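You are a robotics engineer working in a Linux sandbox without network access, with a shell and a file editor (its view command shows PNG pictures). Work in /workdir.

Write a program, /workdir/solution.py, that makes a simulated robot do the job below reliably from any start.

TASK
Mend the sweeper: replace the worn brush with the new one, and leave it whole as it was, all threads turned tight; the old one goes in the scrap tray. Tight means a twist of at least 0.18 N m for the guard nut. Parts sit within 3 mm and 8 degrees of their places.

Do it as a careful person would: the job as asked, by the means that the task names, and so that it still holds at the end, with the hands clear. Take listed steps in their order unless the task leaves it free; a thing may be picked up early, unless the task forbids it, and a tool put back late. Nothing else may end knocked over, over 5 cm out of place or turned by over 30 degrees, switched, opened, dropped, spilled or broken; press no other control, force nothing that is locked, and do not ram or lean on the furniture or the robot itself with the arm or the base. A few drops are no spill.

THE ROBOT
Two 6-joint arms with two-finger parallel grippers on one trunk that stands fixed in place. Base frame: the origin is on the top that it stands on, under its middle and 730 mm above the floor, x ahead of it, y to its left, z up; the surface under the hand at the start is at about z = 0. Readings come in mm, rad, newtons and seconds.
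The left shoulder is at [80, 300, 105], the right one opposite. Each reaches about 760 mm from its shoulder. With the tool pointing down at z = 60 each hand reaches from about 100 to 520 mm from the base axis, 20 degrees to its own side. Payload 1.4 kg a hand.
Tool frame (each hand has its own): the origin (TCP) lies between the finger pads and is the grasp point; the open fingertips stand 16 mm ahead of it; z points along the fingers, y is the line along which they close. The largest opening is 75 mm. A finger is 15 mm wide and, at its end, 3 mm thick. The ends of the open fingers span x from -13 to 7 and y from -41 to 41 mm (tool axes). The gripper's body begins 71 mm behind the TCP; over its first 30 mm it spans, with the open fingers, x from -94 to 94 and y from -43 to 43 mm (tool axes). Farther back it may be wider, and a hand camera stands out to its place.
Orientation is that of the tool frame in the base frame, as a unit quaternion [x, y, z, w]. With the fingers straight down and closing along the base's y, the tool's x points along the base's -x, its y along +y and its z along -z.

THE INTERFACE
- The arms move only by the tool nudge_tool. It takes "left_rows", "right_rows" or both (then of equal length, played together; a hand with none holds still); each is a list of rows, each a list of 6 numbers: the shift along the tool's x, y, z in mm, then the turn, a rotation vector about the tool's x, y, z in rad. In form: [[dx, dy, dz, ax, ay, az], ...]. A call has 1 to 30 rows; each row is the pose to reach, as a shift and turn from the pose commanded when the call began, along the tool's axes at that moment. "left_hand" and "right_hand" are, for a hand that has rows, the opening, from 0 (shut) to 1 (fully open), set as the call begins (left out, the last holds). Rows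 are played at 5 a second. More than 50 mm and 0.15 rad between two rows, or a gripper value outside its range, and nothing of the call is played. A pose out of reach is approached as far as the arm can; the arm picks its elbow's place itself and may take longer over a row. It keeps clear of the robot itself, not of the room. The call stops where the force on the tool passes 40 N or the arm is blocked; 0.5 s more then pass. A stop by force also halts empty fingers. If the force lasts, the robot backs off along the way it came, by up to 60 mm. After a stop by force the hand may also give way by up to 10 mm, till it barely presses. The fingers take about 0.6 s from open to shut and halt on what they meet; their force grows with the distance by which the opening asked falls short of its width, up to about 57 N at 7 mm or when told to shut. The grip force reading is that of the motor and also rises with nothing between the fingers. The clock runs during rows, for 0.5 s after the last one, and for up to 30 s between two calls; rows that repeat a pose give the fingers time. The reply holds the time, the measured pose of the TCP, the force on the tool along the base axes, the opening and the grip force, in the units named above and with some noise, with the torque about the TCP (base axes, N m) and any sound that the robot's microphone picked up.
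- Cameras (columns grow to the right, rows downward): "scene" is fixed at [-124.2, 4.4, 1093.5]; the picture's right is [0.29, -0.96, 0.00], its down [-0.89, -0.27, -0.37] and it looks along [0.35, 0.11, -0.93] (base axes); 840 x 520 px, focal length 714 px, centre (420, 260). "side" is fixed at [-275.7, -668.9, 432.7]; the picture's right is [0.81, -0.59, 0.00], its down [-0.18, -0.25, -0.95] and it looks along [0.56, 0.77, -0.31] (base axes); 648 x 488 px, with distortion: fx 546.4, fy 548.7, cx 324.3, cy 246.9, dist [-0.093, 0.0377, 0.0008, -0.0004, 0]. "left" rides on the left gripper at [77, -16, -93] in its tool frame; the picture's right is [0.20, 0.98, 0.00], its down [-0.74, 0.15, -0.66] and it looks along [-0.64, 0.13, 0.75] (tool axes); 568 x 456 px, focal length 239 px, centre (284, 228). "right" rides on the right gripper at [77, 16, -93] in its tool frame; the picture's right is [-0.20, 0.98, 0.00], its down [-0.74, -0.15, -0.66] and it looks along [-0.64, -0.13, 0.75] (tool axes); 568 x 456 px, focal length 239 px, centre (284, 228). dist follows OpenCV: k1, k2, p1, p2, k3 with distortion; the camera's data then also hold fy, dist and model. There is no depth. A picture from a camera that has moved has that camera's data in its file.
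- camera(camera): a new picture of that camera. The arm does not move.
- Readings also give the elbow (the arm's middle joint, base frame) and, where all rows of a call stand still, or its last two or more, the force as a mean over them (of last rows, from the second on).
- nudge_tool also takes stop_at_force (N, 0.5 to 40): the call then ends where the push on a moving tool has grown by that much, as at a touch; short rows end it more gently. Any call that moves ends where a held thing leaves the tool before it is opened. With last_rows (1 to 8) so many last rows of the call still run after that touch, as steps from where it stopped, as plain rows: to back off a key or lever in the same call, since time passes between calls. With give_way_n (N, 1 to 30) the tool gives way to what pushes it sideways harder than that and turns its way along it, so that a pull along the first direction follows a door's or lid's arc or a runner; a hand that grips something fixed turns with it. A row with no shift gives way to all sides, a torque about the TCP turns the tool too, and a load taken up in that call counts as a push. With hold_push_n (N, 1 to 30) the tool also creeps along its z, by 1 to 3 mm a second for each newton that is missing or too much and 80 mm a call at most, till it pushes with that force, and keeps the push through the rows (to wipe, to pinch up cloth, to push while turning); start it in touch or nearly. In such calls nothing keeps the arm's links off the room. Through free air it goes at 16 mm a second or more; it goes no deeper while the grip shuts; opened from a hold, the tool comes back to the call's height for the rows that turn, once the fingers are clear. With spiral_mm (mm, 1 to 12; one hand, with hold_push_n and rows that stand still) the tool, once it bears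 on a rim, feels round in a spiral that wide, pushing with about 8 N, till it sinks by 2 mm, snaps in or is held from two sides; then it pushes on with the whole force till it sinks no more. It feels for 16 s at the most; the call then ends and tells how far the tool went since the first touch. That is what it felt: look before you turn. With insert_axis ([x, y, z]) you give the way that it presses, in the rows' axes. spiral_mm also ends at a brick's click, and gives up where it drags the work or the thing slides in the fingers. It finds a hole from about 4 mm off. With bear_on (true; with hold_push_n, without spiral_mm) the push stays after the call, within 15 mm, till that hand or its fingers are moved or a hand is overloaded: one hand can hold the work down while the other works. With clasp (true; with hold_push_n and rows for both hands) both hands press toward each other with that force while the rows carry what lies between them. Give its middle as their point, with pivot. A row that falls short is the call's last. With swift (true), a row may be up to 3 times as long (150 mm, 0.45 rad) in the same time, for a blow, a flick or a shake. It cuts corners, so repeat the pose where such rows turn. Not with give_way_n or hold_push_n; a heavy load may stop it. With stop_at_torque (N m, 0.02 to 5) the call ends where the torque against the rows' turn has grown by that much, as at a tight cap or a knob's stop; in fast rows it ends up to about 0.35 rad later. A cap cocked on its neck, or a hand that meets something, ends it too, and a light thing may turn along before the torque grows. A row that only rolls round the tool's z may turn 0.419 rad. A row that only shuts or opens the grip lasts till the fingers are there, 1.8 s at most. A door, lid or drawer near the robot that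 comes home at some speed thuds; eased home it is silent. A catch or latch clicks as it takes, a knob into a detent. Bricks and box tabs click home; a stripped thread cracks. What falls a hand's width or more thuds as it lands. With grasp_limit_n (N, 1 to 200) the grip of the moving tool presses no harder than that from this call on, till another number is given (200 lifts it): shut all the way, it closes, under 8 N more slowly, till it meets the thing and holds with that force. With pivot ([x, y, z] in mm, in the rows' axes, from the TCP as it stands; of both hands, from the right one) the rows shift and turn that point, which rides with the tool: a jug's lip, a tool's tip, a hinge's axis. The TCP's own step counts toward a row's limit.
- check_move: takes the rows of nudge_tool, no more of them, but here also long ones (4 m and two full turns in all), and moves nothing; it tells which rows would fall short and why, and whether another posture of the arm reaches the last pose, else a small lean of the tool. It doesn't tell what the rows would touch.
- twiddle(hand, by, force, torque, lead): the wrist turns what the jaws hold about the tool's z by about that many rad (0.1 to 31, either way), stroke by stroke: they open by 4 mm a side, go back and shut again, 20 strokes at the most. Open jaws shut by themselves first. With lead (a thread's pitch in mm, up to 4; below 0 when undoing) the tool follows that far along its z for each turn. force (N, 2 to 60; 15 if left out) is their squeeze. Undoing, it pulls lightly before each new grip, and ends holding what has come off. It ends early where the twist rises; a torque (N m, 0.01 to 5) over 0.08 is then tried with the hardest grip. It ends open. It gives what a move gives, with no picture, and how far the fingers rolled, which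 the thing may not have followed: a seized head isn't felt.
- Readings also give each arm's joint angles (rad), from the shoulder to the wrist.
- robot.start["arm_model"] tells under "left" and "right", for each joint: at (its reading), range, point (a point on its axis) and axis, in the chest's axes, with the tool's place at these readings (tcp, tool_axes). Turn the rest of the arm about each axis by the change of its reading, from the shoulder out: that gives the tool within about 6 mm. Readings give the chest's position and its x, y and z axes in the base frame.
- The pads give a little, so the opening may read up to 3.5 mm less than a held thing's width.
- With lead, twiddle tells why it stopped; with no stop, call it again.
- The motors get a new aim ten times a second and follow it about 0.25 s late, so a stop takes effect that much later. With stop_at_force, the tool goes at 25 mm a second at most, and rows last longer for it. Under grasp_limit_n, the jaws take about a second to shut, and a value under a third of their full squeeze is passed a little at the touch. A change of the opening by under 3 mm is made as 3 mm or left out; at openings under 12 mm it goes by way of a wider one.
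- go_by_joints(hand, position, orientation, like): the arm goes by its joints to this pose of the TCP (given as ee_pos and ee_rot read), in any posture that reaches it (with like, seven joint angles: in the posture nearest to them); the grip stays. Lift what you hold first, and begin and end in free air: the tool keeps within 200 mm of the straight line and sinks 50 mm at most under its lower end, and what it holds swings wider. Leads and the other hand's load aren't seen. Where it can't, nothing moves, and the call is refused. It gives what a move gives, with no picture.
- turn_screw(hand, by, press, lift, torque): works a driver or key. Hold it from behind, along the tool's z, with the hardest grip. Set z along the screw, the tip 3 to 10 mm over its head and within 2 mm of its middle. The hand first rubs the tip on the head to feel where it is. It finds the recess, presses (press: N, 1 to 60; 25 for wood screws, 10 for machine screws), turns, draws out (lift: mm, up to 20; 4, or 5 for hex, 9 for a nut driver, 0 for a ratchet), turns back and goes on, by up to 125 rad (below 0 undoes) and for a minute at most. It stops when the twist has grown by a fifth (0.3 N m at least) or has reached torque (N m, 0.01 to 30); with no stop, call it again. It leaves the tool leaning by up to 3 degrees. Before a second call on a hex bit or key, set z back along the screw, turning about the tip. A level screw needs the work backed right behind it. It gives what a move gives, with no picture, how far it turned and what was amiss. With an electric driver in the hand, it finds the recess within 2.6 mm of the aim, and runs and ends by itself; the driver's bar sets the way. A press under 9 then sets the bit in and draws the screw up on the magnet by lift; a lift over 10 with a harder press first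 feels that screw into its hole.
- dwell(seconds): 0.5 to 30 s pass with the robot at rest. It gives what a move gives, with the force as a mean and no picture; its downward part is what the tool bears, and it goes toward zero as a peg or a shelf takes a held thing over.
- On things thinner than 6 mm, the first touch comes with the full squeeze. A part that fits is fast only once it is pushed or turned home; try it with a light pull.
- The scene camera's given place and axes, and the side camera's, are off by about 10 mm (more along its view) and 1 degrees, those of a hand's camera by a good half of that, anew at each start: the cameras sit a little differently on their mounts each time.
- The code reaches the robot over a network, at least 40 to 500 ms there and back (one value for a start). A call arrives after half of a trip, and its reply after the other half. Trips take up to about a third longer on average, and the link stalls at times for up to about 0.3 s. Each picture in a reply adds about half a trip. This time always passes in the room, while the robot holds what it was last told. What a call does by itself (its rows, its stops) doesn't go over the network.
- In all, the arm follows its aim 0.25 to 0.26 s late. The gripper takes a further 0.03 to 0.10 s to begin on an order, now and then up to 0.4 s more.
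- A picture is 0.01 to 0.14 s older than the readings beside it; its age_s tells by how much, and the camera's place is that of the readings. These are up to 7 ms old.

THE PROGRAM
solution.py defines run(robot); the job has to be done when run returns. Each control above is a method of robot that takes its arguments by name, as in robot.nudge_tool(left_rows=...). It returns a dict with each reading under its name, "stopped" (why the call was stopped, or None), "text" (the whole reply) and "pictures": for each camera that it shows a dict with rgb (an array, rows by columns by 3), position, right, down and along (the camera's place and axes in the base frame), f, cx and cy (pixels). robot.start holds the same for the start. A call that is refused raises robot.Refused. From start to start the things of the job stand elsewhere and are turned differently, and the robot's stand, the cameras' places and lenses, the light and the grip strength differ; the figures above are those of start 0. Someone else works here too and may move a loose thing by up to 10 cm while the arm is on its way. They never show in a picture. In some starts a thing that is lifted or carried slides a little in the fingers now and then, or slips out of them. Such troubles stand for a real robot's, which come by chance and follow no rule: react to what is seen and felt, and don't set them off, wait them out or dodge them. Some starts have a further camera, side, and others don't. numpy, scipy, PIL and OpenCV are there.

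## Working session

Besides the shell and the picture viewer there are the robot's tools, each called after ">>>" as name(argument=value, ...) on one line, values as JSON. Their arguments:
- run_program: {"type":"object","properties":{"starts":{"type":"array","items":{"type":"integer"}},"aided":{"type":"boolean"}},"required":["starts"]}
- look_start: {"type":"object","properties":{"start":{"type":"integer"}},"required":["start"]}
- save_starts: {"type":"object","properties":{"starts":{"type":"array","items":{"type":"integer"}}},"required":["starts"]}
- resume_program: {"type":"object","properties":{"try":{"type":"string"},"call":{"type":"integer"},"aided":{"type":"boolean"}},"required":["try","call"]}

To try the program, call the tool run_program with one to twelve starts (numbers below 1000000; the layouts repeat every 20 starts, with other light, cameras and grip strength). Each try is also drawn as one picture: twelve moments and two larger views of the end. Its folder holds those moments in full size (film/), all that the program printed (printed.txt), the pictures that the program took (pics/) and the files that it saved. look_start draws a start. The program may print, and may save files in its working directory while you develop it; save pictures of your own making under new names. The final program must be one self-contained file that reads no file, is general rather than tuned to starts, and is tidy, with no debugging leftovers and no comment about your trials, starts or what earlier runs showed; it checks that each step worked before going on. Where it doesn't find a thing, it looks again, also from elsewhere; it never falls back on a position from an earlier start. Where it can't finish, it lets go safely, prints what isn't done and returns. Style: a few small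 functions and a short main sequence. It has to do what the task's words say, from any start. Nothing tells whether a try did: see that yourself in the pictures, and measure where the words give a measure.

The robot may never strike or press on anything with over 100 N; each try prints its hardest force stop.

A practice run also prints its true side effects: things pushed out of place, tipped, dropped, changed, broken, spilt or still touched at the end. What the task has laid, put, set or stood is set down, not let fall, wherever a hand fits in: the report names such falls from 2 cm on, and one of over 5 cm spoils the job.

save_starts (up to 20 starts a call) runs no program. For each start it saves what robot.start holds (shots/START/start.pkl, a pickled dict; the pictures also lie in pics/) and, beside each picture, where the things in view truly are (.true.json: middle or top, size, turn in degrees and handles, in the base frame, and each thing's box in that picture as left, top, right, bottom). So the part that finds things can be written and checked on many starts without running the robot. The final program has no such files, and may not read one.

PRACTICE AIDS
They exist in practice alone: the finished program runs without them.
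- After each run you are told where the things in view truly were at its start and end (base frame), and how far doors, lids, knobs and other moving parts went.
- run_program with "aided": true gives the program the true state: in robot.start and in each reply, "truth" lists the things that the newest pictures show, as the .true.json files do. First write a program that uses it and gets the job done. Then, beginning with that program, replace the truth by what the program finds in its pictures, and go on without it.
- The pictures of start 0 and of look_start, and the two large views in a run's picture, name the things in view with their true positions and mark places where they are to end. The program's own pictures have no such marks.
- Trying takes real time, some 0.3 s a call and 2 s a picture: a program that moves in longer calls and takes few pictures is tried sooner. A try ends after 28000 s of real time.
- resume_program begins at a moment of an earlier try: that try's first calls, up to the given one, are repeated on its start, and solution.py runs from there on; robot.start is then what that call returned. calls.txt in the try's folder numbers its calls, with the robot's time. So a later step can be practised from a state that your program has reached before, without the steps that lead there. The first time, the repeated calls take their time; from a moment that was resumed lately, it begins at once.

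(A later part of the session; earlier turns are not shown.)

```bash
cd /workdir; cat src/10_geom.py src/20_fit.py src/30_shapes.py
```

```text
from itertools import product

import cv2
import numpy as np
from scipy.ndimage import map_coordinates
from scipy.spatial.transform import Rotation

inv, norm = np.linalg.inv, np.linalg.norm
X, Y, Z = np.eye(3)


# ---------------------------------------------------------------- poses (4 x 4 matrices, mm)

def pose(position=(0, 0, 0), turn=(0, 0, 0)):
    T = np.eye(4)
    T[:3, :3] = cv2.Rodrigues(np.array(turn, float))[0]
    T[:3, 3] = position
    return T


def frame(position, axes):
    return pose(position, Rotation.from_matrix(axes).as_rotvec())


def turn_of(T):
    return Rotation.from_matrix(T[:3, :3]).as_rotvec()


def yaw_of(T):
    return np.arctan2(-T[0, 1], T[1, 1])


def upright(T):
    return pose(T[:3, 3], yaw_of(T) * Z)


def place(T, points):
    return np.asarray(points, float) @ T[:3, :3].T + T[:3, 3]


def above(T, height):
    return pose(height * Z) @ T


def apart(A, B):
    """The distance between two poses as seen from above."""
    return norm((A - B)[:2, 3])


def unit(v):
    return v / np.maximum(norm(v, axis=-1, keepdims=True), 1e-9)


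# ---------------------------------------------------------------- outlines and their fit to a picture
# An outline is an array of rows: point (3), tangent (3), colour channel, sign.  With sign +1 the
# channel is higher to the left of the tangent, as the camera sees it.  ANY takes every change of colour.

GREY, WARM, GREEN, RED, ANY = range(5)
CHANNELS = np.float32([[0.33, 0.33, 0.33], [0.7, 0, -0.7], [-0.7, 1, -0.3], [0.7, -0.7, 0], [0.33, 0.33, 0.33]])


def stroke(a, b, channel, sign=1, gap=3.0, trim=1.5):
    a, b = np.array(a, float), np.array(b, float)
    length = norm(b - a)
    n = max(2, int(length / gap))
    along = np.linspace(min(trim, length / 3), length - min(trim, length / 3), n)[:, None]
    tangent = (b - a) / length
    return np.hstack([a + along * tangent, np.tile([*tangent, channel, sign], (n, 1))])


def corners(x, y, z, half_x, half_y):
    return np.array([[x + i * half_x, y + j * half_y, z] for i, j in ((1, -1), (1, 1), (-1, 1), (-1, -1))], float)


def loop(points, channel, sign=1, gap=3.0):
    return np.vstack([stroke(a, b, channel, sign, gap) for a, b in zip(points, np.roll(points, -1, 0))])


def ring(centre, radius, channel, sign, n):
    a = (np.arange(n) + 0.5) * 2 * np.pi / n
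    c, s, o = np.cos(a), np.sin(a), np.zeros(n)
    return np.c_[centre + radius * np.c_[c, s, o], -s, c, o, o + channel, o + sign]


def cylinder(eye, radius, low, high, channel, sign, lid=False):
    """The outline of what shows of a cylinder's side, about z; with lid, together with its top."""
    bearing, half = np.arctan2(eye[1], eye[0]), np.arccos(min(radius / norm(eye[:2]), 1))
    rows = []
    for end, z in ((-1, low), (1, high)):
        foot = radius * np.array([np.cos(bearing + end * half), np.sin(bearing + end * half), 0])
        behind = lid and end > 0
        rim = ring(z * Z, radius, channel, sign * (1 if behind else -end), 48)
        rows += [stroke(foot + low * Z, foot + high * Z, channel, sign * end),
                 rim[(rim[:, :2] @ eye[:2] > radius ** 2) != behind]]
    return np.vstack(rows)


def moved(T, outline):
    return np.c_[place(T, outline[:, :3]), outline[:, 3:6] @ T[:3, :3].T, outline[:, 6:]]


class View:
    """One picture; `eye` is the camera's pose, `hidden` marks the pixels that the hand covers."""

    def __init__(self, picture):
        self.rgb = picture["rgb"]
        self.f, self.centre = picture["f"], np.array([picture["cx"], picture["cy"]])
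        self.eye = frame(picture["position"], np.c_[picture["right"], picture["down"], picture["along"]])
        self.smooth = cv2.GaussianBlur(self.rgb.astype(np.float32), (0, 0), 0.6)
        self.hidden, self.white = np.zeros(self.rgb.shape[:2], np.uint8), np.ones(3)

    def pixels(self, in_camera):
        return in_camera[..., :2] / np.maximum(in_camera[..., 2:], 1.0) * self.f + self.centre

    def project(self, points):
        return self.pixels(place(inv(self.eye), points))

    def cover(self, hulls):
        mask = np.zeros_like(self.hidden)
        for hull in hulls:
            if place(inv(self.eye), hull)[:, 2].max() > 20:
                at = np.clip(self.project(hull), -3000, 3000).round().astype(np.int32)
                cv2.fillConvexPoly(mask, cv2.convexHull(at), 1)
        return cv2.dilate(mask, np.ones((7, 7), np.uint8))

    def shows(self, pixels):
        h, w = self.hidden.shape
        u, v = np.clip(pixels[..., 0], 0, w - 1).astype(int), np.clip(pixels[..., 1], 0, h - 1).astype(int)
        return (u > 2) & (u < w - 3) & (v > 2) & (v < h - 3) & (self.hidden[v, u] == 0)

    def colours(self, pixels):
        at = [pixels[..., 1] - 0.5, pixels[..., 0] - 0.5]
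        return np.stack([map_coordinates(self.smooth[..., c], at, order=1, mode="nearest") for c in range(3)], -1)

    def sample(self, points):
        """The colours at these points, and which of them show."""
        pixels = self.project(points)
        return self.colours(pixels) + 4, self.shows(pixels) & (place(inv(self.eye), points)[..., 2] > 20)

    def tinted(self, tint, points):
        colours, seen = self.sample(points)
        levels = colours / self.white / np.percentile(self.smooth[..., 1], 85)
        return tint(*np.moveaxis(levels, -1, 0)) & seen, seen

    def trace(self, outline):
        """Pixels and uphill normals of an outline that is given in the camera's frame."""
        at = self.pixels(outline[:, :3])
        tangent = unit(self.pixels(outline[:, :3] + 0.1 * outline[:, 3:6]) - at)
        return at, tangent[:, ::-1] * [1, -1] * outline[:, 7:]

    def edges(self, at, normal, channel, reach):
        """The steepest rise along each normal: its offset in pixels and its contrast."""
        steps = np.arange(-reach - 1.5, reach + 1.6, 0.5)
        side = normal[:, None, None, ::-1] * [1, -1] * np.array([-1, 0, 1])[:, None]
        profile = self.colours(at[:, None, None] + steps[:, None, None] * normal[:, None, None] + side).mean(2)
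        change, steps, channel = profile[:, 4:] - profile[:, :-4], steps[2:-2], channel.astype(int)[:, None]
        rise = np.where(channel == ANY, 0.4 * norm(change, axis=2), (change * CHANNELS[channel]).sum(2))
        rows, i = np.arange(len(at)), np.argmax(rise * (1 - 0.4 * (steps / (reach + 0.5)) ** 2), 1)
        i = np.clip(i, 1, len(steps) - 2)
        a, b, c = rise[rows, i - 1], rise[rows, i], rise[rows, i + 1]
        offset = steps[i] + 0.5 * np.clip(0.5 * (a - c) / np.minimum(a - 2 * b + c, -1e-6), -1, 1)
        return offset, b / (self.colours(at).mean(1) + 20)


class Fit:
    """Fits the pose of a shape near a guess.  `shape(eye)` gives its outline as seen from that point of
    its own frame; `slack` is the guess's uncertainty along and about the shape's axes."""

    def __init__(self, view, shape, guess, slack, reaches=(6, 4, 2.5, 2), shift=None):
        self.view, self.shape, self.guess, self.slack = view, shape, guess, np.array(slack, float)
        self.x = np.zeros(6)
        for reach in reaches:
            self.refine(reach, shift)
            shift = None
        self.pose = self.pose_at(self.x)

    def pose_at(self, x):
        return self.guess @ pose(x[:3] * self.slack[:3], x[3:] * self.slack[3:])

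    def refine(self, reach, shift):
        view, to_camera = self.view, inv(self.view.eye)
        T = to_camera @ self.pose_at(self.x)
        outline = self.shape(inv(T)[:3, 3])
        at, normal = view.trace(moved(T, outline))
        if shift is not None:
            at = shift(at)
        seen = view.shows(at) & (place(T, outline[:, :3])[:, 2] > 20)
        outline, at, normal = outline[seen], at[seen], normal[seen]
        offset, contrast = view.edges(at, normal, outline[:, 6], reach)
        target, trust = at + offset[:, None] * normal, np.clip((contrast - 0.02) / 0.08, 0, 1)

        def misses(x):
            return ((view.pixels(place(to_camera @ self.pose_at(x), outline[:, :3])) - target) * normal).sum(1)

        for spread in reach * np.array([3 if shift else 0.6, 0.6, 0.3, 0.2]):
            miss = misses(self.x)
            slope = np.array([(misses(self.x + 1e-3 * e) - miss) / 1e-3 for e in np.eye(6)])
            weight = trust / (1 + (miss / spread) ** 2) ** 2 / max(0.6, spread) ** 2
            self.firmness = slope * weight @ slope.T + np.eye(6)
            self.x = self.x - np.linalg.solve(self.firmness, slope * weight @ miss + self.x)
        self.outline, self.miss = outline, misses(self.x)
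        self.hits = (abs(self.miss) < 1.0) & (trust > 0.3)
        self.count, self.share = int(self.hits.sum()), self.hits.sum() / max(len(outline), 1)
        self.score = self.count * self.share


def likely_shifts(view, outline, radius, keep):
    """Shifts, turns and zooms of the picture that lay the outline on edges, the best first."""
    at, normal = view.trace(moved(inv(view.eye), outline))
    near = np.all(abs(at - view.centre) < view.centre + radius, 1)
    at, normal, channel = at[near][::2], normal[near][::2], outline[near, 6][::2].astype(int)
    if len(at) < 8:
        return []
    soft = np.moveaxis(cv2.GaussianBlur(view.smooth, (0, 0), 1.8) @ CHANNELS.T, 2, 0)
    dv, du = np.array(np.gradient(soft, axis=(1, 2))) / (soft[GREY] + 20) * (view.hidden == 0)
    scale = 0.015 + np.hypot(du, dv)
    pad = ((0, 0), (3 * radius + 40,) * 2, (3 * radius + 40,) * 2)
    du, dv = np.pad(du / scale, pad), np.pad(dv / scale, pad)
    middle, found = at.mean(0), []
    for angle in (-0.07, -0.035, 0, 0.035, 0.07):
        for zoom in (0.94, 0.97, 1, 1.03, 1.06):
            M = zoom * pose(turn=angle * Z)[:2, :2]
            score = 0
            for (u, v), n, c in zip(((at - middle) @ M + middle).astype(int) + pad[1][0], normal, channel):
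                window = c, slice(v - radius, v + radius + 1, 2), slice(u - radius, u + radius + 1, 2)
                score = score + np.maximum(n[0] * du[window] + n[1] * dv[window], -1 if c == ANY else 0) ** 2
            v, u = np.unravel_index(np.argmax(score), score.shape)
            found.append((score[v, u], M, middle + 2 * np.array([u, v]) - radius))
    found.sort(key=lambda f: -f[0])
    return [lambda p, M=M, to=to: (p - middle) @ M + to for _, M, to in found[:keep]]


def search(view, shape, guess, slack, radius=40):
    """A fit from a rough guess."""
    outline = moved(guess, shape(place(inv(guess), view.eye[:3, 3])))
    shifts = [None] + likely_shifts(view, outline, radius, 4)
    return max((Fit(view, shape, guess, slack, (7, 6, 4, 2.5, 2), s) for s in shifts), key=lambda f: f.count)


def grid(half_x, half_y, step):
    x, y = (np.arange(-int(half / step), int(half / step) + 1) * step for half in (half_x, half_y))
    return np.stack(np.meshgrid(x, y, [0]), -1)[:, :, 0]


def mean_under(field, footprint):
    return cv2.filter2D(np.float32(field), -1, np.float32(footprint / footprint.sum()), borderType=cv2.BORDER_CONSTANT)


def spot(view, tint, half, around, radius):
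    """Level poses near a point at which a footprint covers pixels of that tint, the best first."""
    step, is_round = float(np.clip(half[0] / 7, 1.5, 6)), half[0] == half[1]
    points, cells = around + grid(*[radius + half[1]] * 2, step), grid(*[norm(half[:2]) + 4 * step] * 2, step)
    tinted, seen = view.tinted(tint, points)
    yaws, scores = [0] if is_round else np.radians(np.arange(-88, 90, 4)), []
    for yaw in yaws:
        local = abs(place(pose(turn=-yaw * Z), cells))
        beyond = norm(local, axis=-1) - half[0] if is_round else (local - half)[..., :2].max(-1)
        border = (beyond > step) & (beyond < 4 * step)
        scores.append(mean_under(tinted - 0.25 * seen, beyond < 0) - 0.5 * mean_under(tinted, border))
    best, found = np.max(scores, 0) * (norm(points - around, axis=-1) < radius), []
    while best.max() > 0.12 and len(found) < (8 if is_round else 3):
        i = np.unravel_index(np.argmax(best), best.shape)
        found.append(pose(points[i], yaws[np.argmax([score[i] for score in scores])] * Z))
        best[norm(points - points[i], axis=-1) < max(half[1], 20)] = 0
    return found


# ---------------------------------------------------------------- shapes
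# The sweeper's frame lies on the table under its middle, y along the brush and the label at -x.
# A part has its frame in its centre, with y along its length.

DECK, DECK_RADIUS, STUD, CASTER = 72.0, 162.0, 97.0, (128, 0, 72)
FIXTURES = [(CASTER, (14, 14, 20))] + [
    ((x, s * y, DECK), half) for s in (1, -1) for x, y, half in ((-32, 142, (30, 11, 25)), (0, STUD, (3, 3, 18)))]
FINGER = np.array([[-53.2, 2.3, -36.9], [-7.95, -0.45, 13.3], [3.55, 0.35, 16.0], [4.6, 2.65, 15.5],
                   [4.75, 7.5, -11.9], [4.65, 24.8, -52.9]])
FINGER_ROOT = np.array([[5, 30, -62], [5, 32, -80], [-60, 32, -80], [-60, 0, -80], [5, 0, -80]])
DECK_MARKS = np.vstack(
    [loop(corners(-100, 0, DECK, 25.2, 45.3), GREY), loop(corners(76.1, 0, DECK, 28.4, 55.6), GREY, -1, 5)]
    + [loop(corners(131.1, s * 42, DECK, 9.6, 9.5), WARM) for s in (1, -1)]
    + [loop(corners(x, s * y, DECK, 4, 8), GREY, -1) for x, y in ((76.2, 128.2), (122.2, 85.1)) for s in (1, -1)]
    + [ring([-100.2, s * 110.3, DECK + 1], 3.9, GREY, 1, 8) for s in (1, -1)])
LABEL = grid(20, 40, 5) + [-100, 0, DECK]
WELL = loop(corners(0, 0, DECK, 29.7, 71.2), GREY, -1)
DECK_RIM = ring([0, 0, DECK - 0.3], DECK_RADIUS + 0.1, GREY, -1, 160)


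def deck(eye):
    far_side = ((eye[:2] - DECK_RIM[:, :2]) * DECK_RIM[:, :2]).sum(1) < -10 * DECK_RADIUS
    return np.vstack([DECK_MARKS, DECK_RIM[far_side]])


def slab(eye, half, channel):
    top = corners(0, 0, half[2], *half[:2])
    sides = [(a, b, 2 * half[2] * Z * ((eye - a) @ np.cross(b - a, Z) > 0)) for a, b in zip(top, np.roll(top, -1, 0))]
    return np.vstack([stroke(a - drop, b - drop, channel) for a, b, drop in sides])


def guard_outline(eye):
    return np.vstack([slab(eye, (29, 110, 4.5), WARM), loop(corners(0, 0, 4.5, 17.8, 71.2), WARM, -1)])


def tray_outline(eye):
    return slab(eye, (55, 115, 15), RED)


def nut_outline(eye):
    return np.vstack([cylinder(eye, 12.6, -5.6, 5.7, GREY, -1, lid=True), ring(6 * Z, 3, GREY, -1, 16)])


def brush_outline(channel, sign=1):
    def outline(eye):
        lying = pose(turn=-np.pi / 2 * X)
        eye = place(inv(lying), eye)
        rows, end, toward = [cylinder(eye, 16, -69, 69, channel, sign)], np.sign(eye[2]), unit(eye[:2])
        if abs(eye[2]) > 76:
            rim, pin = ring(68.3 * end * Z, 14.9, channel, sign * end, 48), ring(68.3 * end * Z, 4.8, channel, -sign * end, 20)
            behind = rim[:, :2] @ toward
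            rows += [rim[(behind < 0) & (behind > -13.5)], pin[pin[:, :2] @ toward > 0]]
        return moved(lying, np.vstack(rows))
    return outline


def finger_points(points, width, side):
    return (points + [0, width / 2, 0]) * [1, side, 1]


def fingers(width):
    rows = []
    for side in (-1, 1):
        p = finger_points(FINGER, width, side)
        rows += [stroke(a, b, GREY, side, gap=2.0, trim=1.0) for a, b in zip(p, p[1:])]
    return np.vstack(rows)


def box(half):
    return np.vstack([corners(0, 0, z, *half[:2]) for z in (-half[2], half[2])])


def hand_hulls(width):
    hulls = [box((42, 70, 15)) + [-18, 0, -86]]
    for side in (-1, 1):
        p = finger_points(np.vstack([FINGER, FINGER_ROOT]), width, side)
        hulls += [p[:5], p[[0, 1, *range(4, len(p))]]]
    return hulls
```

```bash
cd /workdir; cat src/40_arm.py src/50_bench.py
```

```text
# ---------------------------------------------------------------- an arm

DOWN = np.diag([-1.0, 1.0, -1.0, 1.0])
ERROR_SPREAD = np.r_[np.radians([1.2, 1.4, 1.4, 1.4, 1.2, 2.5]), 12, 12, 1.5, np.radians(1.5)]
ERROR_DRIFT = np.r_[np.radians([0.25, 0.15, 0.2, 0.2, 0.2, 0.2]), 0.4, 0.4, 0.3, np.radians(0.05)]
MOUNT_SLACK = [5, 5, 8, 0.006, 0.006, 0.008]
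WIGGLE = np.outer([1, -0.85, 0.7, -0.6, 0.5, -0.4, 0.3, -0.2, 0.1, 0], np.radians([0.9, 0.9, 1.1, 1.45, 1.8, 1.8]))


class Trouble(Exception):
    """A step didn't work."""


def hand_pose(point, yaw, lean=0.0):
    """Fingers down at that point; lean tips them towards the yaw's direction."""
    return pose(point, yaw * Z) @ pose(turn=-lean * Y) @ DOWN


def step_between(A, B):
    D = inv(A) @ B
    return np.r_[D[:3, 3], turn_of(D)]


class Arm:
    """Goals are true poses.  `error` holds the joints' offsets and the arm's misplacement (x, y, z, yaw),
    learnt from the hand camera's pictures of the sweeper; `aim` is the pose last commanded."""

    def __init__(self, robot, name):
        self.robot, self.name, self.side = robot, name, 1 if name == "left" else -1
        model, chest = robot.start["arm_model"][name], np.array(robot.start["chest position"])
        self.real = [i for i, axis in enumerate(model["axis"]) if norm(axis) > 0.5]
        self.rest, self.limits, self.axes, self.pivots = (
            np.array(model[key], float)[self.real] for key in ("at", "range", "axis", "point"))
        self.axes, self.pivots = unit(self.axes), self.pivots + chest
        self.rest_pose = frame(model["tcp"] + chest, np.array(model["tool_axes"]).T)
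        self.error, self.doubt = np.zeros(10), np.diag(ERROR_SPREAD ** 2)
        self.load, self.held, self.sag = None, None, np.zeros(3)
        self.take(robot.start)
        self.aim = self.reading
        self.mount = self.given_mount = inv(self.reading) @ View(robot.start["pictures"][name]).eye
        self.mount_fits, self.white = [], np.ones(3)

    def take(self, reply):
        get = lambda key: np.array(reply[f"{self.name}_{key}"], float)
        self.reading = pose(get("ee_pos"), Rotation.from_quat(get("ee_rot")).as_rotvec())
        self.joints, self.width = get("joint angles")[self.real], float(get("width"))
        self.twist, self.squeeze = get("ft_torque")[2], float(get("gripper_force"))
        self.force = get("ft_force")  #D

    def chain(self, joints):
        T, axes, pivots = np.eye(4), [], []
        for axis, pivot, angle in zip(self.axes, self.pivots, joints - self.rest):
            axes.append(T[:3, :3] @ axis)
            pivots.append(place(T, pivot))
            link = pose(turn=axis * angle)
            link[:3, 3] = pivot - link[:3, :3] @ pivot
            T = T @ link
        T = T @ self.rest_pose
        return T, np.hstack([np.cross(axes, T[:3, 3] - pivots), axes]).T

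    def stand(self, error=None):
        error = self.error if error is None else error
        return pose(error[6:9], error[9] * Z)

    def true_pose(self, error=None):
        error = self.error if error is None else error
        return self.stand(error) @ self.chain(self.joints + error[:6])[0] @ inv(self.chain(self.joints)[0]) @ self.reading

    def solve(self, goal):
        """Joint readings for a goal, and how far (rad) they are from any limit."""
        goal = inv(self.stand()) @ goal
        joints, way = self.rest.copy(), goal[:3, 3] - self.pivots[0]
        joints[0] += np.arctan2(way[1], way[0]) * self.axes[0, 2]
        across = inv(self.chain(joints)[0])[:3, :3] @ goal[:3, :3]
        roll = np.arctan2(across[1, 0] - across[0, 1], across[0, 0] + across[1, 1])
        joints[5] += roll * np.sign(self.axes[5] @ self.rest_pose[:3, 2])
        for _ in range(25):
            T, slope = self.chain(joints)
            miss = np.r_[goal[:3, 3] - T[:3, 3], cv2.Rodrigues(goal[:3, :3] @ T[:3, :3].T)[0].ravel()]
            if norm(miss[:3]) + 200 * norm(miss[3:]) < 0.02:
                joints = joints - self.error[:6]
                joints[5] = (joints[5] + np.pi) % (2 * np.pi) - np.pi
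                room = np.minimum(joints - self.limits[:, 0], self.limits[:, 1] - joints)
                return joints, min(room.min(), 0.5 * room[2] - 0.1)
            step = np.linalg.solve(slope, miss)
            joints = joints + step * min(1, 0.4 / abs(step).max())
        return joints, -1.0

    def room(self, *goals):
        return min(self.solve(goal)[1] for goal in goals)

    def joints_for(self, goal):
        joints, room = self.solve(goal)
        if room < -0.02:
            raise Trouble(f"the {self.name} arm can't reach {goal[:3, 3].round()}")
        return joints

    def play(self, aims, opening=None, **options):
        """Plays the aims, in short enough rows; tells whether a stop that was asked for ended them."""
        path, longest = [], 2.9 if options.get("swift") else 0.97
        for A, B in zip([self.aim, *aims], aims):
            step = step_between(A, B)
            n = int(max(norm(step[:3]) / 50, norm(step[3:]) / 0.15) / longest) + 1
            path += [A @ pose(*np.split(step * (i + 1) / n, 2)) for i in range(n)]
        if opening is not None:
            options[f"{self.name}_hand"] = float(np.clip(opening / 75, 0, 1))
        for i in range(0, len(path), 30):
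            options[f"{self.name}_rows"] = [step_between(self.aim, aim).tolist() for aim in path[i:i + 30]]
            reply = self.robot.nudge_tool(**options)
            self.take(reply)
            self.aim = self.reading if reply["stopped"] else path[i:i + 30][-1]
            if self.load and (self.width < self.load.width - 4.5 or "left the tool" in str(reply["stopped"])):
                raise self.unload().lost("slipped out")
            if reply["stopped"] and not {"stop_at_force", "stop_at_torque"} & set(options):
                raise Trouble(f"the {self.name} arm {reply['stopped']}")
            if reply["stopped"]:
                return True
        return False

    def unload(self):
        part, self.load, self.sag = self.load, None, np.zeros(3)
        part.pose = upright(self.true_pose() @ self.held)
        return part

    def aim_for(self, joints):
        return pose(self.sag) @ self.chain(joints)[0]

    def follow(self, goals, opening=None, **options):
        return self.play([self.aim_for(self.joints_for(goal)) for goal in goals], opening, **options)

    def go(self, goal, opening=None, pace=20.0, shake=0.0, wiggle=0.0, **options):
        """Goes by the joints at that pace (mm a row).  A shake on the way and a fading wiggle at the end
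        free them of their friction."""
        joints, here = self.joints_for(goal), pose(-self.sag) @ self.aim
        end = self.chain(joints)[0]
        start = self.joints + np.linalg.solve(self.chain(self.joints)[1], np.r_[
            here[:3, 3] - self.reading[:3, 3], turn_of(here @ inv(self.reading))])
        n = int(max(norm(end[:3, 3] - here[:3, 3]), abs(joints - start).max() * 220) / pace) + 1
        aims = [self.aim_for(start + (joints - start) * i / n + shake * WIGGLE[0] * (-1) ** (n + 1 - i)) for i in range(1, n + 1)]
        for aim, level in zip(aims, np.linspace(here[2, 3], end[2, 3], n + 1)[1:] * (not shake)):
            aim[2, 3] = max(aim[2, 3], level)
        if wiggle:
            aims += [self.aim_for(joints + wiggle * row) for row in WIGGLE]
        return self.play(aims, opening, **options)

    def settle(self, goal):
        """Comes to rest at a goal in free air, and notes how far the arm hangs off its aim there."""
        self.go(goal, pace=8, wiggle=1.0)
        dbg('  settle', (self.aim - self.reading)[:3, 3].round(1), self.sag.round(1))  #D
        self.sag = self.sag + 0.6 * (np.clip((self.aim - self.reading)[:3, 3], -8, 8) - self.sag)

    def grip(self, opening):
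        self.play([self.aim] * 4, opening)

    def shot(self):
        return self.robot.camera(camera=self.name)["pictures"][self.name]

    def situate(self, view):
        view.tool, view.white = self.true_pose(), self.white
        view.eye = view.tool @ self.mount
        view.hidden = view.cover([place(view.tool, hull) for hull in hand_hulls(self.width)])
        return view

    def calibrate_camera(self, picture):
        """Finds the camera's true place on the hand from the outline of the fingers."""
        view, outline = View(picture), moved(inv(self.given_mount), fingers(self.width))
        fit = search(view, lambda eye: outline, view.eye, MOUNT_SLACK, 30)
        dbg('mount', self.name, fit.count, round(fit.share, 2), (fit.x * MOUNT_SLACK)[:3].round(1))  #D
        if fit.share > 0.6:
            self.mount_fits.append(fit)
            fits = self.mount_fits
            x = np.linalg.solve(sum(f.firmness for f in fits), sum(f.firmness @ f.x for f in fits)) * MOUNT_SLACK
            self.mount = self.given_mount @ inv(pose(x[:3], x[3:]))

    def learn(self, fit):
        """Updates the arm's error from a fit of a thing that is known to stand at the fit's guess."""
        def seen_at(error):
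            return step_between(fit.guess, fit.view.tool @ inv(self.true_pose(error)) @ fit.guess) / fit.slack

        here = seen_at(self.error)
        slope = np.array([(seen_at(self.error + 1e-3 * spread * e) - here) / (1e-3 * spread)
                          for spread, e in zip(ERROR_SPREAD, np.eye(10))]).T
        doubt = self.doubt + np.diag(ERROR_DRIFT ** 2)
        gain = doubt @ slope.T @ inv(slope @ doubt @ slope.T + 4 * inv(fit.firmness))
        self.error = self.error + gain @ (fit.x - here)
        self.doubt = doubt - gain @ slope @ doubt


# ---------------------------------------------------------------- the things, and where they are

SLIDES = [(y, tilt) for y in (-12, -6, 0, 6, 12) for tilt in (-0.12, 0, 0.12)]
FLIP = pose(turn=np.pi * Z)


def orange(r, g, b):
    return (r > 1.4 * g) & (g > 1.35 * b)


def red(r, g, b):
    return (r > 1.6 * g) & (g < 1.35 * b)


def green(r, g, b):
    return (g > 1.2 * r) & (g > 1.12 * b)


def brown(r, g, b):
    return (r > 1.1 * b) & (r < 1.4 * g) & (r > g) & (g > 0.17) & (g < 0.65)


def black(r, g, b):
    return 150 * g < 0.8 * cv2.medianBlur(np.uint8(np.minimum(150 * g, 255)), 41)


class Part:
    """A thing to be handled.  `home` is its place in the sweeper's frame, `turns` leave it looking the same,
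    and `tilts` are ways in which it may lie askew.  It is gripped at one of `alongs` from its middle, with the
    fingertips at the height `tip`; the fingers then read `width`, and they come and go at `opening`."""

    home, turns, tilts, alongs = None, [pose()], [], [0]

    def __init__(self, name):
        self.name, self.pose, self.sure, self.fast = name, None, False, False
        self.decoys, self.snags = [], []
        self.is_round, self.rolls = self.half[0] == self.half[1], self.half[0] == self.half[2]

    def lost(self, why):
        self.sure = False
        return Trouble(f"the {self.name} {why}")

    def hull(self):
        return place(self.pose, box(self.half))

    def grip(self, lean, along=0.0):
        """The hand in the part's frame."""
        T = hand_pose((0, 0, 0), np.pi / 2, lean)
        lowest = place(T, FINGER[1:3] * [1, 0, 1])[:, 2].min()
        return pose(np.array([0, along, self.tip]) - [*place(T, [-3, 0, 10])[:2], lowest]) @ T


class Tray(Part):
    half, tint, outline = (55, 115, 15), staticmethod(red), staticmethod(tray_outline)


class Guard(Part):
    half, tint, outline = (29, 110, 4.5), staticmethod(orange), staticmethod(guard_outline)
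    home, tilts, alongs = (0, 0, DECK + 4.5), [0.3 * Y, -0.3 * Y], [0, 80, -80]
    tip, width, opening = -3, 56.5, 75


class Nut(Part):
    """`height` is how far up its stud it has been turned."""

    half, tint, outline = (13, 13, 6), staticmethod(black), staticmethod(nut_outline)
    turns = [pose(turn=angle * Z) for angle in np.radians(np.arange(0, 360, 15))]
    tilts = [0.4 * turn[:3, 0] for turn in turns[::4]]
    tip, width, opening = -3.5, 24.4, 44

    def __init__(self, arm):
        super().__init__(f"{arm.name} nut")
        self.home, self.height, self.fast = (0, arm.side * STUD, DECK + 15), 0.0, True


class Brush(Part):
    half, home, tilts, alongs = (17, 70, 17), (0, 0, DECK - 5.3), [0.25 * X, -0.25 * X], [0, -20, 50, -50]
    tip, width, opening = -6, 32.2, 44

    def __init__(self, name, tint, channel, flips):
        super().__init__(name)
        self.tint, self.outline = tint, brush_outline(channel)
        self.turns = [flip @ pose(turn=roll * Y) for flip in flips for roll in np.radians([0, 8, -8, 16, -16, 26, -26])]


class Bench:
    """The arms and the things.  All poses are in a frame that stays with the sweeper if that slides."""

    def __init__(self, robot):
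        self.robot = robot
        self.arms = self.left, self.right = Arm(robot, "left"), Arm(robot, "right")
        self.guard, self.tray, self.nuts = Guard("guard"), Tray("scrap tray"), {arm: Nut(arm) for arm in self.arms}
        self.worn = Brush("worn brush", brown, ANY, [pose(), FLIP])
        self.new = Brush("new brush", green, GREEN, [pose()])
        self.parts = [self.guard, *self.nuts.values(), self.worn, self.new]
        self.sweeper, self.sure, self.busy = None, False, self.left

    def on_sweeper(self, point):
        return self.sweeper @ pose(point)

    def over_deck(self, T):
        return apart(T, self.sweeper) < DECK_RADIUS

    def holder(self, part):
        return next((arm for arm in self.arms if arm.load is part), None)

    def closed(self):
        guard = self.guard
        return guard.pose is None or guard.sure and not self.holder(guard) and apart(guard.pose, self.sweeper) < 4

    def outline(self, eye):
        if not self.closed():
            return np.vstack([deck(eye), WELL])
        T = pose(self.guard.home) if self.guard.pose is None else inv(self.sweeper) @ self.guard.pose
        return np.vstack([deck(eye), moved(T, guard_outline(place(inv(T), eye)))])

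    def spot_sweeper(self, view):
        """Searches a picture for the sweeper, and tells whether it is there; what lies on it goes along."""
        guesses = [] if self.sweeper is None else [self.sweeper]
        if self.closed():
            guards = spot(view, orange, self.guard.half, np.array([360, 0, DECK + 9]), 300)
            guesses += [above(guess, -DECK - 9) for guess in guards]
        fits = [search(view, self.outline, guess, [40, 40, 15, 0.05, 0.05, 0.1], 80 if guess is self.sweeper else 24)
                for guess in guesses]
        fit = max(fits, key=lambda f: f.count, default=None)
        dbg('spot_sweeper', fit and (fit.count, round(fit.share, 2), pv(fit.pose)))  #D
        if not fit or fit.share < 0.45 or fit.count < 100:
            return False
        new = pose(place(fit.pose, DECK * Z) * [1, 1, 0], yaw_of(fit.pose) * Z)
        for part in self.parts:
            if part.pose is not None and self.over_deck(part.pose):
                part.pose = new @ inv(self.sweeper) @ part.pose
        self.sweeper = new
        return True

    def look(self, arm):
        """A picture from the hand, which also tells where the hand truly is and how its load sits."""
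        view = arm.situate(View(arm.shot()))
        if arm.load:
            arm.load.pose = view.tool @ arm.held
        in_the_way = [part for part in self.parts if part.sure and not (part is self.guard and self.closed())]
        view.hidden |= view.cover([part.hull() for part in in_the_way])
        fit = Fit(view, self.outline, self.sweeper, [6, 6, 6, 0.03, 0.03, 0.03], (9, 6, 4, 2.5, 2))
        must_show = len(fit.outline) > 100 and self.over_deck(view.tool)
        if must_show and fit.share < 0.75:
            fit = max(fit, search(view, self.outline, self.sweeper, [15, 15, 15, 0.08, 0.08, 0.08]), key=lambda f: f.count)
        _m = self.sweeper @ inv(fit.pose) @ view.tool; _p = view.tool  #D
        keep(view, arm.name, S=self.sweeper, parts={p.name: p.pose for p in self.parts + [self.tray]}, held=arm.held if arm.load else None, load=arm.load and arm.load.name, closed=self.closed(), width=arm.width)  #D
        dbg('look', len(_LOG) - 1, arm.name[0], fit.count, round(fit.share, 2), 'surprise', (_m[:3, 3] - _p[:3, 3]).round(1), np.degrees(turn_of(_m @ inv(_p))).round(1), 'at', place(inv(self.sweeper), view.tool[:3, 3]).round(1))  #D
        if fit.count > 70 and fit.share > 0.55:
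            arm.learn(fit)
            colours, seen = view.sample(place(fit.pose, LABEL))
            if self.closed() and seen.mean() > 0.7:
                arm.white = np.median(colours[seen] / colours[seen][:, 1:2], 0)
        elif must_show:
            self.sure = False
            raise Trouble("the sweeper wasn't where it had been")
        arm.situate(view)
        _LOG[-1].update(eye=view.eye.copy(), tool=view.tool, hidden=np.packbits(view.hidden))  #D
        if arm.load:
            self.check_load(arm, view)
        return view

    def check_load(self, arm, view):
        part, guess = arm.load, view.tool @ arm.held
        still = Fit(view, part.outline, guess, [0.3, 0.3, 0.2, 0.004, 1e-4, 0.004], (3, 2))
        starts = [guess] + [guess @ pose(y * Y, tilt * X) for y, tilt in SLIDES if still.share < 0.65 and not part.is_round]
        slid = max((Fit(view, part.outline, T, [1, 5, 3, 0.06, 1e-4, 0.02], (10, 7, 5, 3, 2)) for T in starts), key=lambda f: f.count)
        dbg('  load', part.name, still.count, round(still.share, 2), (still.x * still.slack)[:3].round(1), '|', slid.count, pv(inv(guess) @ slid.pose), 'at', pv(inv(self.sweeper) @ upright(guess)))  #D
        if slid.share > 0.55 and slid.count > (1.25 if part.is_round else 1.08) * still.count:
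            arm.held = inv(view.tool) @ slid.pose
            dbg('  SLID')  #D
        part.pose = view.tool @ arm.held
        view.hidden |= view.cover([part.hull()])

    def refit(self, view, part, guess):
        """The best fit of the part near a guess; on the deck it is first tried at the guess's height and tilt."""
        spin = 1e-4 if part.is_round else 0.08
        firm, loose = [8, 8, 0.5, 0.003, 1e-4, spin], [8, 8, 6, 0.08, 1e-4 if part.rolls else 0.08, spin]
        fit = Fit(view, part.outline, guess, firm if self.over_deck(guess) else loose, (9, 6, 4, 2.5, 2))
        for tilt in [0 * X, *part.tilts]:
            if fit.share < (0.85 if part.is_round else 0.72) and (fit.share > 0.35 or not tilt.any()):
                other = search(view, part.outline, upright(guess) @ pose(turn=tilt), loose, 24)
                fit = other if other.score > 1.1 * fit.score else fit
        dbg('  refit', part.name, self.convinces(fit, part), fit.count, round(fit.share, 2), pv(inv(guess) @ fit.pose), 'at', pv(inv(self.sweeper) @ fit.pose))  #D
        return fit

    def convinces(self, fit, part):
        """Whether a fit is good enough; it has to be better where the part was sought in vain before."""
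        share = fit.share - 0.1 * sum(apart(fit.pose, decoy) < 25 for decoy in part.decoys)
        if part.is_round:
            look_alikes = [nut.pose for nut in self.nuts.values() if nut is not part] + [self.on_sweeper(CASTER)]
            return share > 0.6 and fit.count > 25 and all(apart(fit.pose, other) > 23 for other in look_alikes)
        tinted, seen = fit.view.tinted(part.tint, place(fit.pose, grid(6, 60, 6)))
        return fit.count > 40 and (share > 0.45 and tinted.sum() > 0.3 * seen.sum() if part.rolls else share > 0.6)

    def locate(self, view, part):
        """Updates the part's pose from a picture; tells whether it was found."""
        fits = [] if part.pose is None else [self.refit(view, part, part.pose)]
        if not (part.sure and fits[0].share > 0.6 and self.convinces(fits[0], part)):
            guesses = spot(view, part.tint, part.half, view.tool[:3, 3] * [1, 1, 0] + part.half[2] * Z, 270)
            guesses = [guess for guess in guesses if not self.over_deck(guess)]
            if part.home:
                guesses += [self.on_sweeper(part.home)]
                guesses += spot(view, part.tint, part.half, self.sweeper[:3, 3] + (DECK + part.half[2]) * Z, DECK_RADIUS)
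            fits += [self.refit(view, part, guess) for guess in guesses]
        fits = [fit for fit in fits if self.convinces(fit, part)]
        part.sure = bool(fits)
        if fits:
            part.pose = max(fits, key=lambda f: f.score).pose
        dbg('  locate', part.name, part.sure and pv(inv(self.sweeper) @ part.pose))  #D
        return part.sure
```

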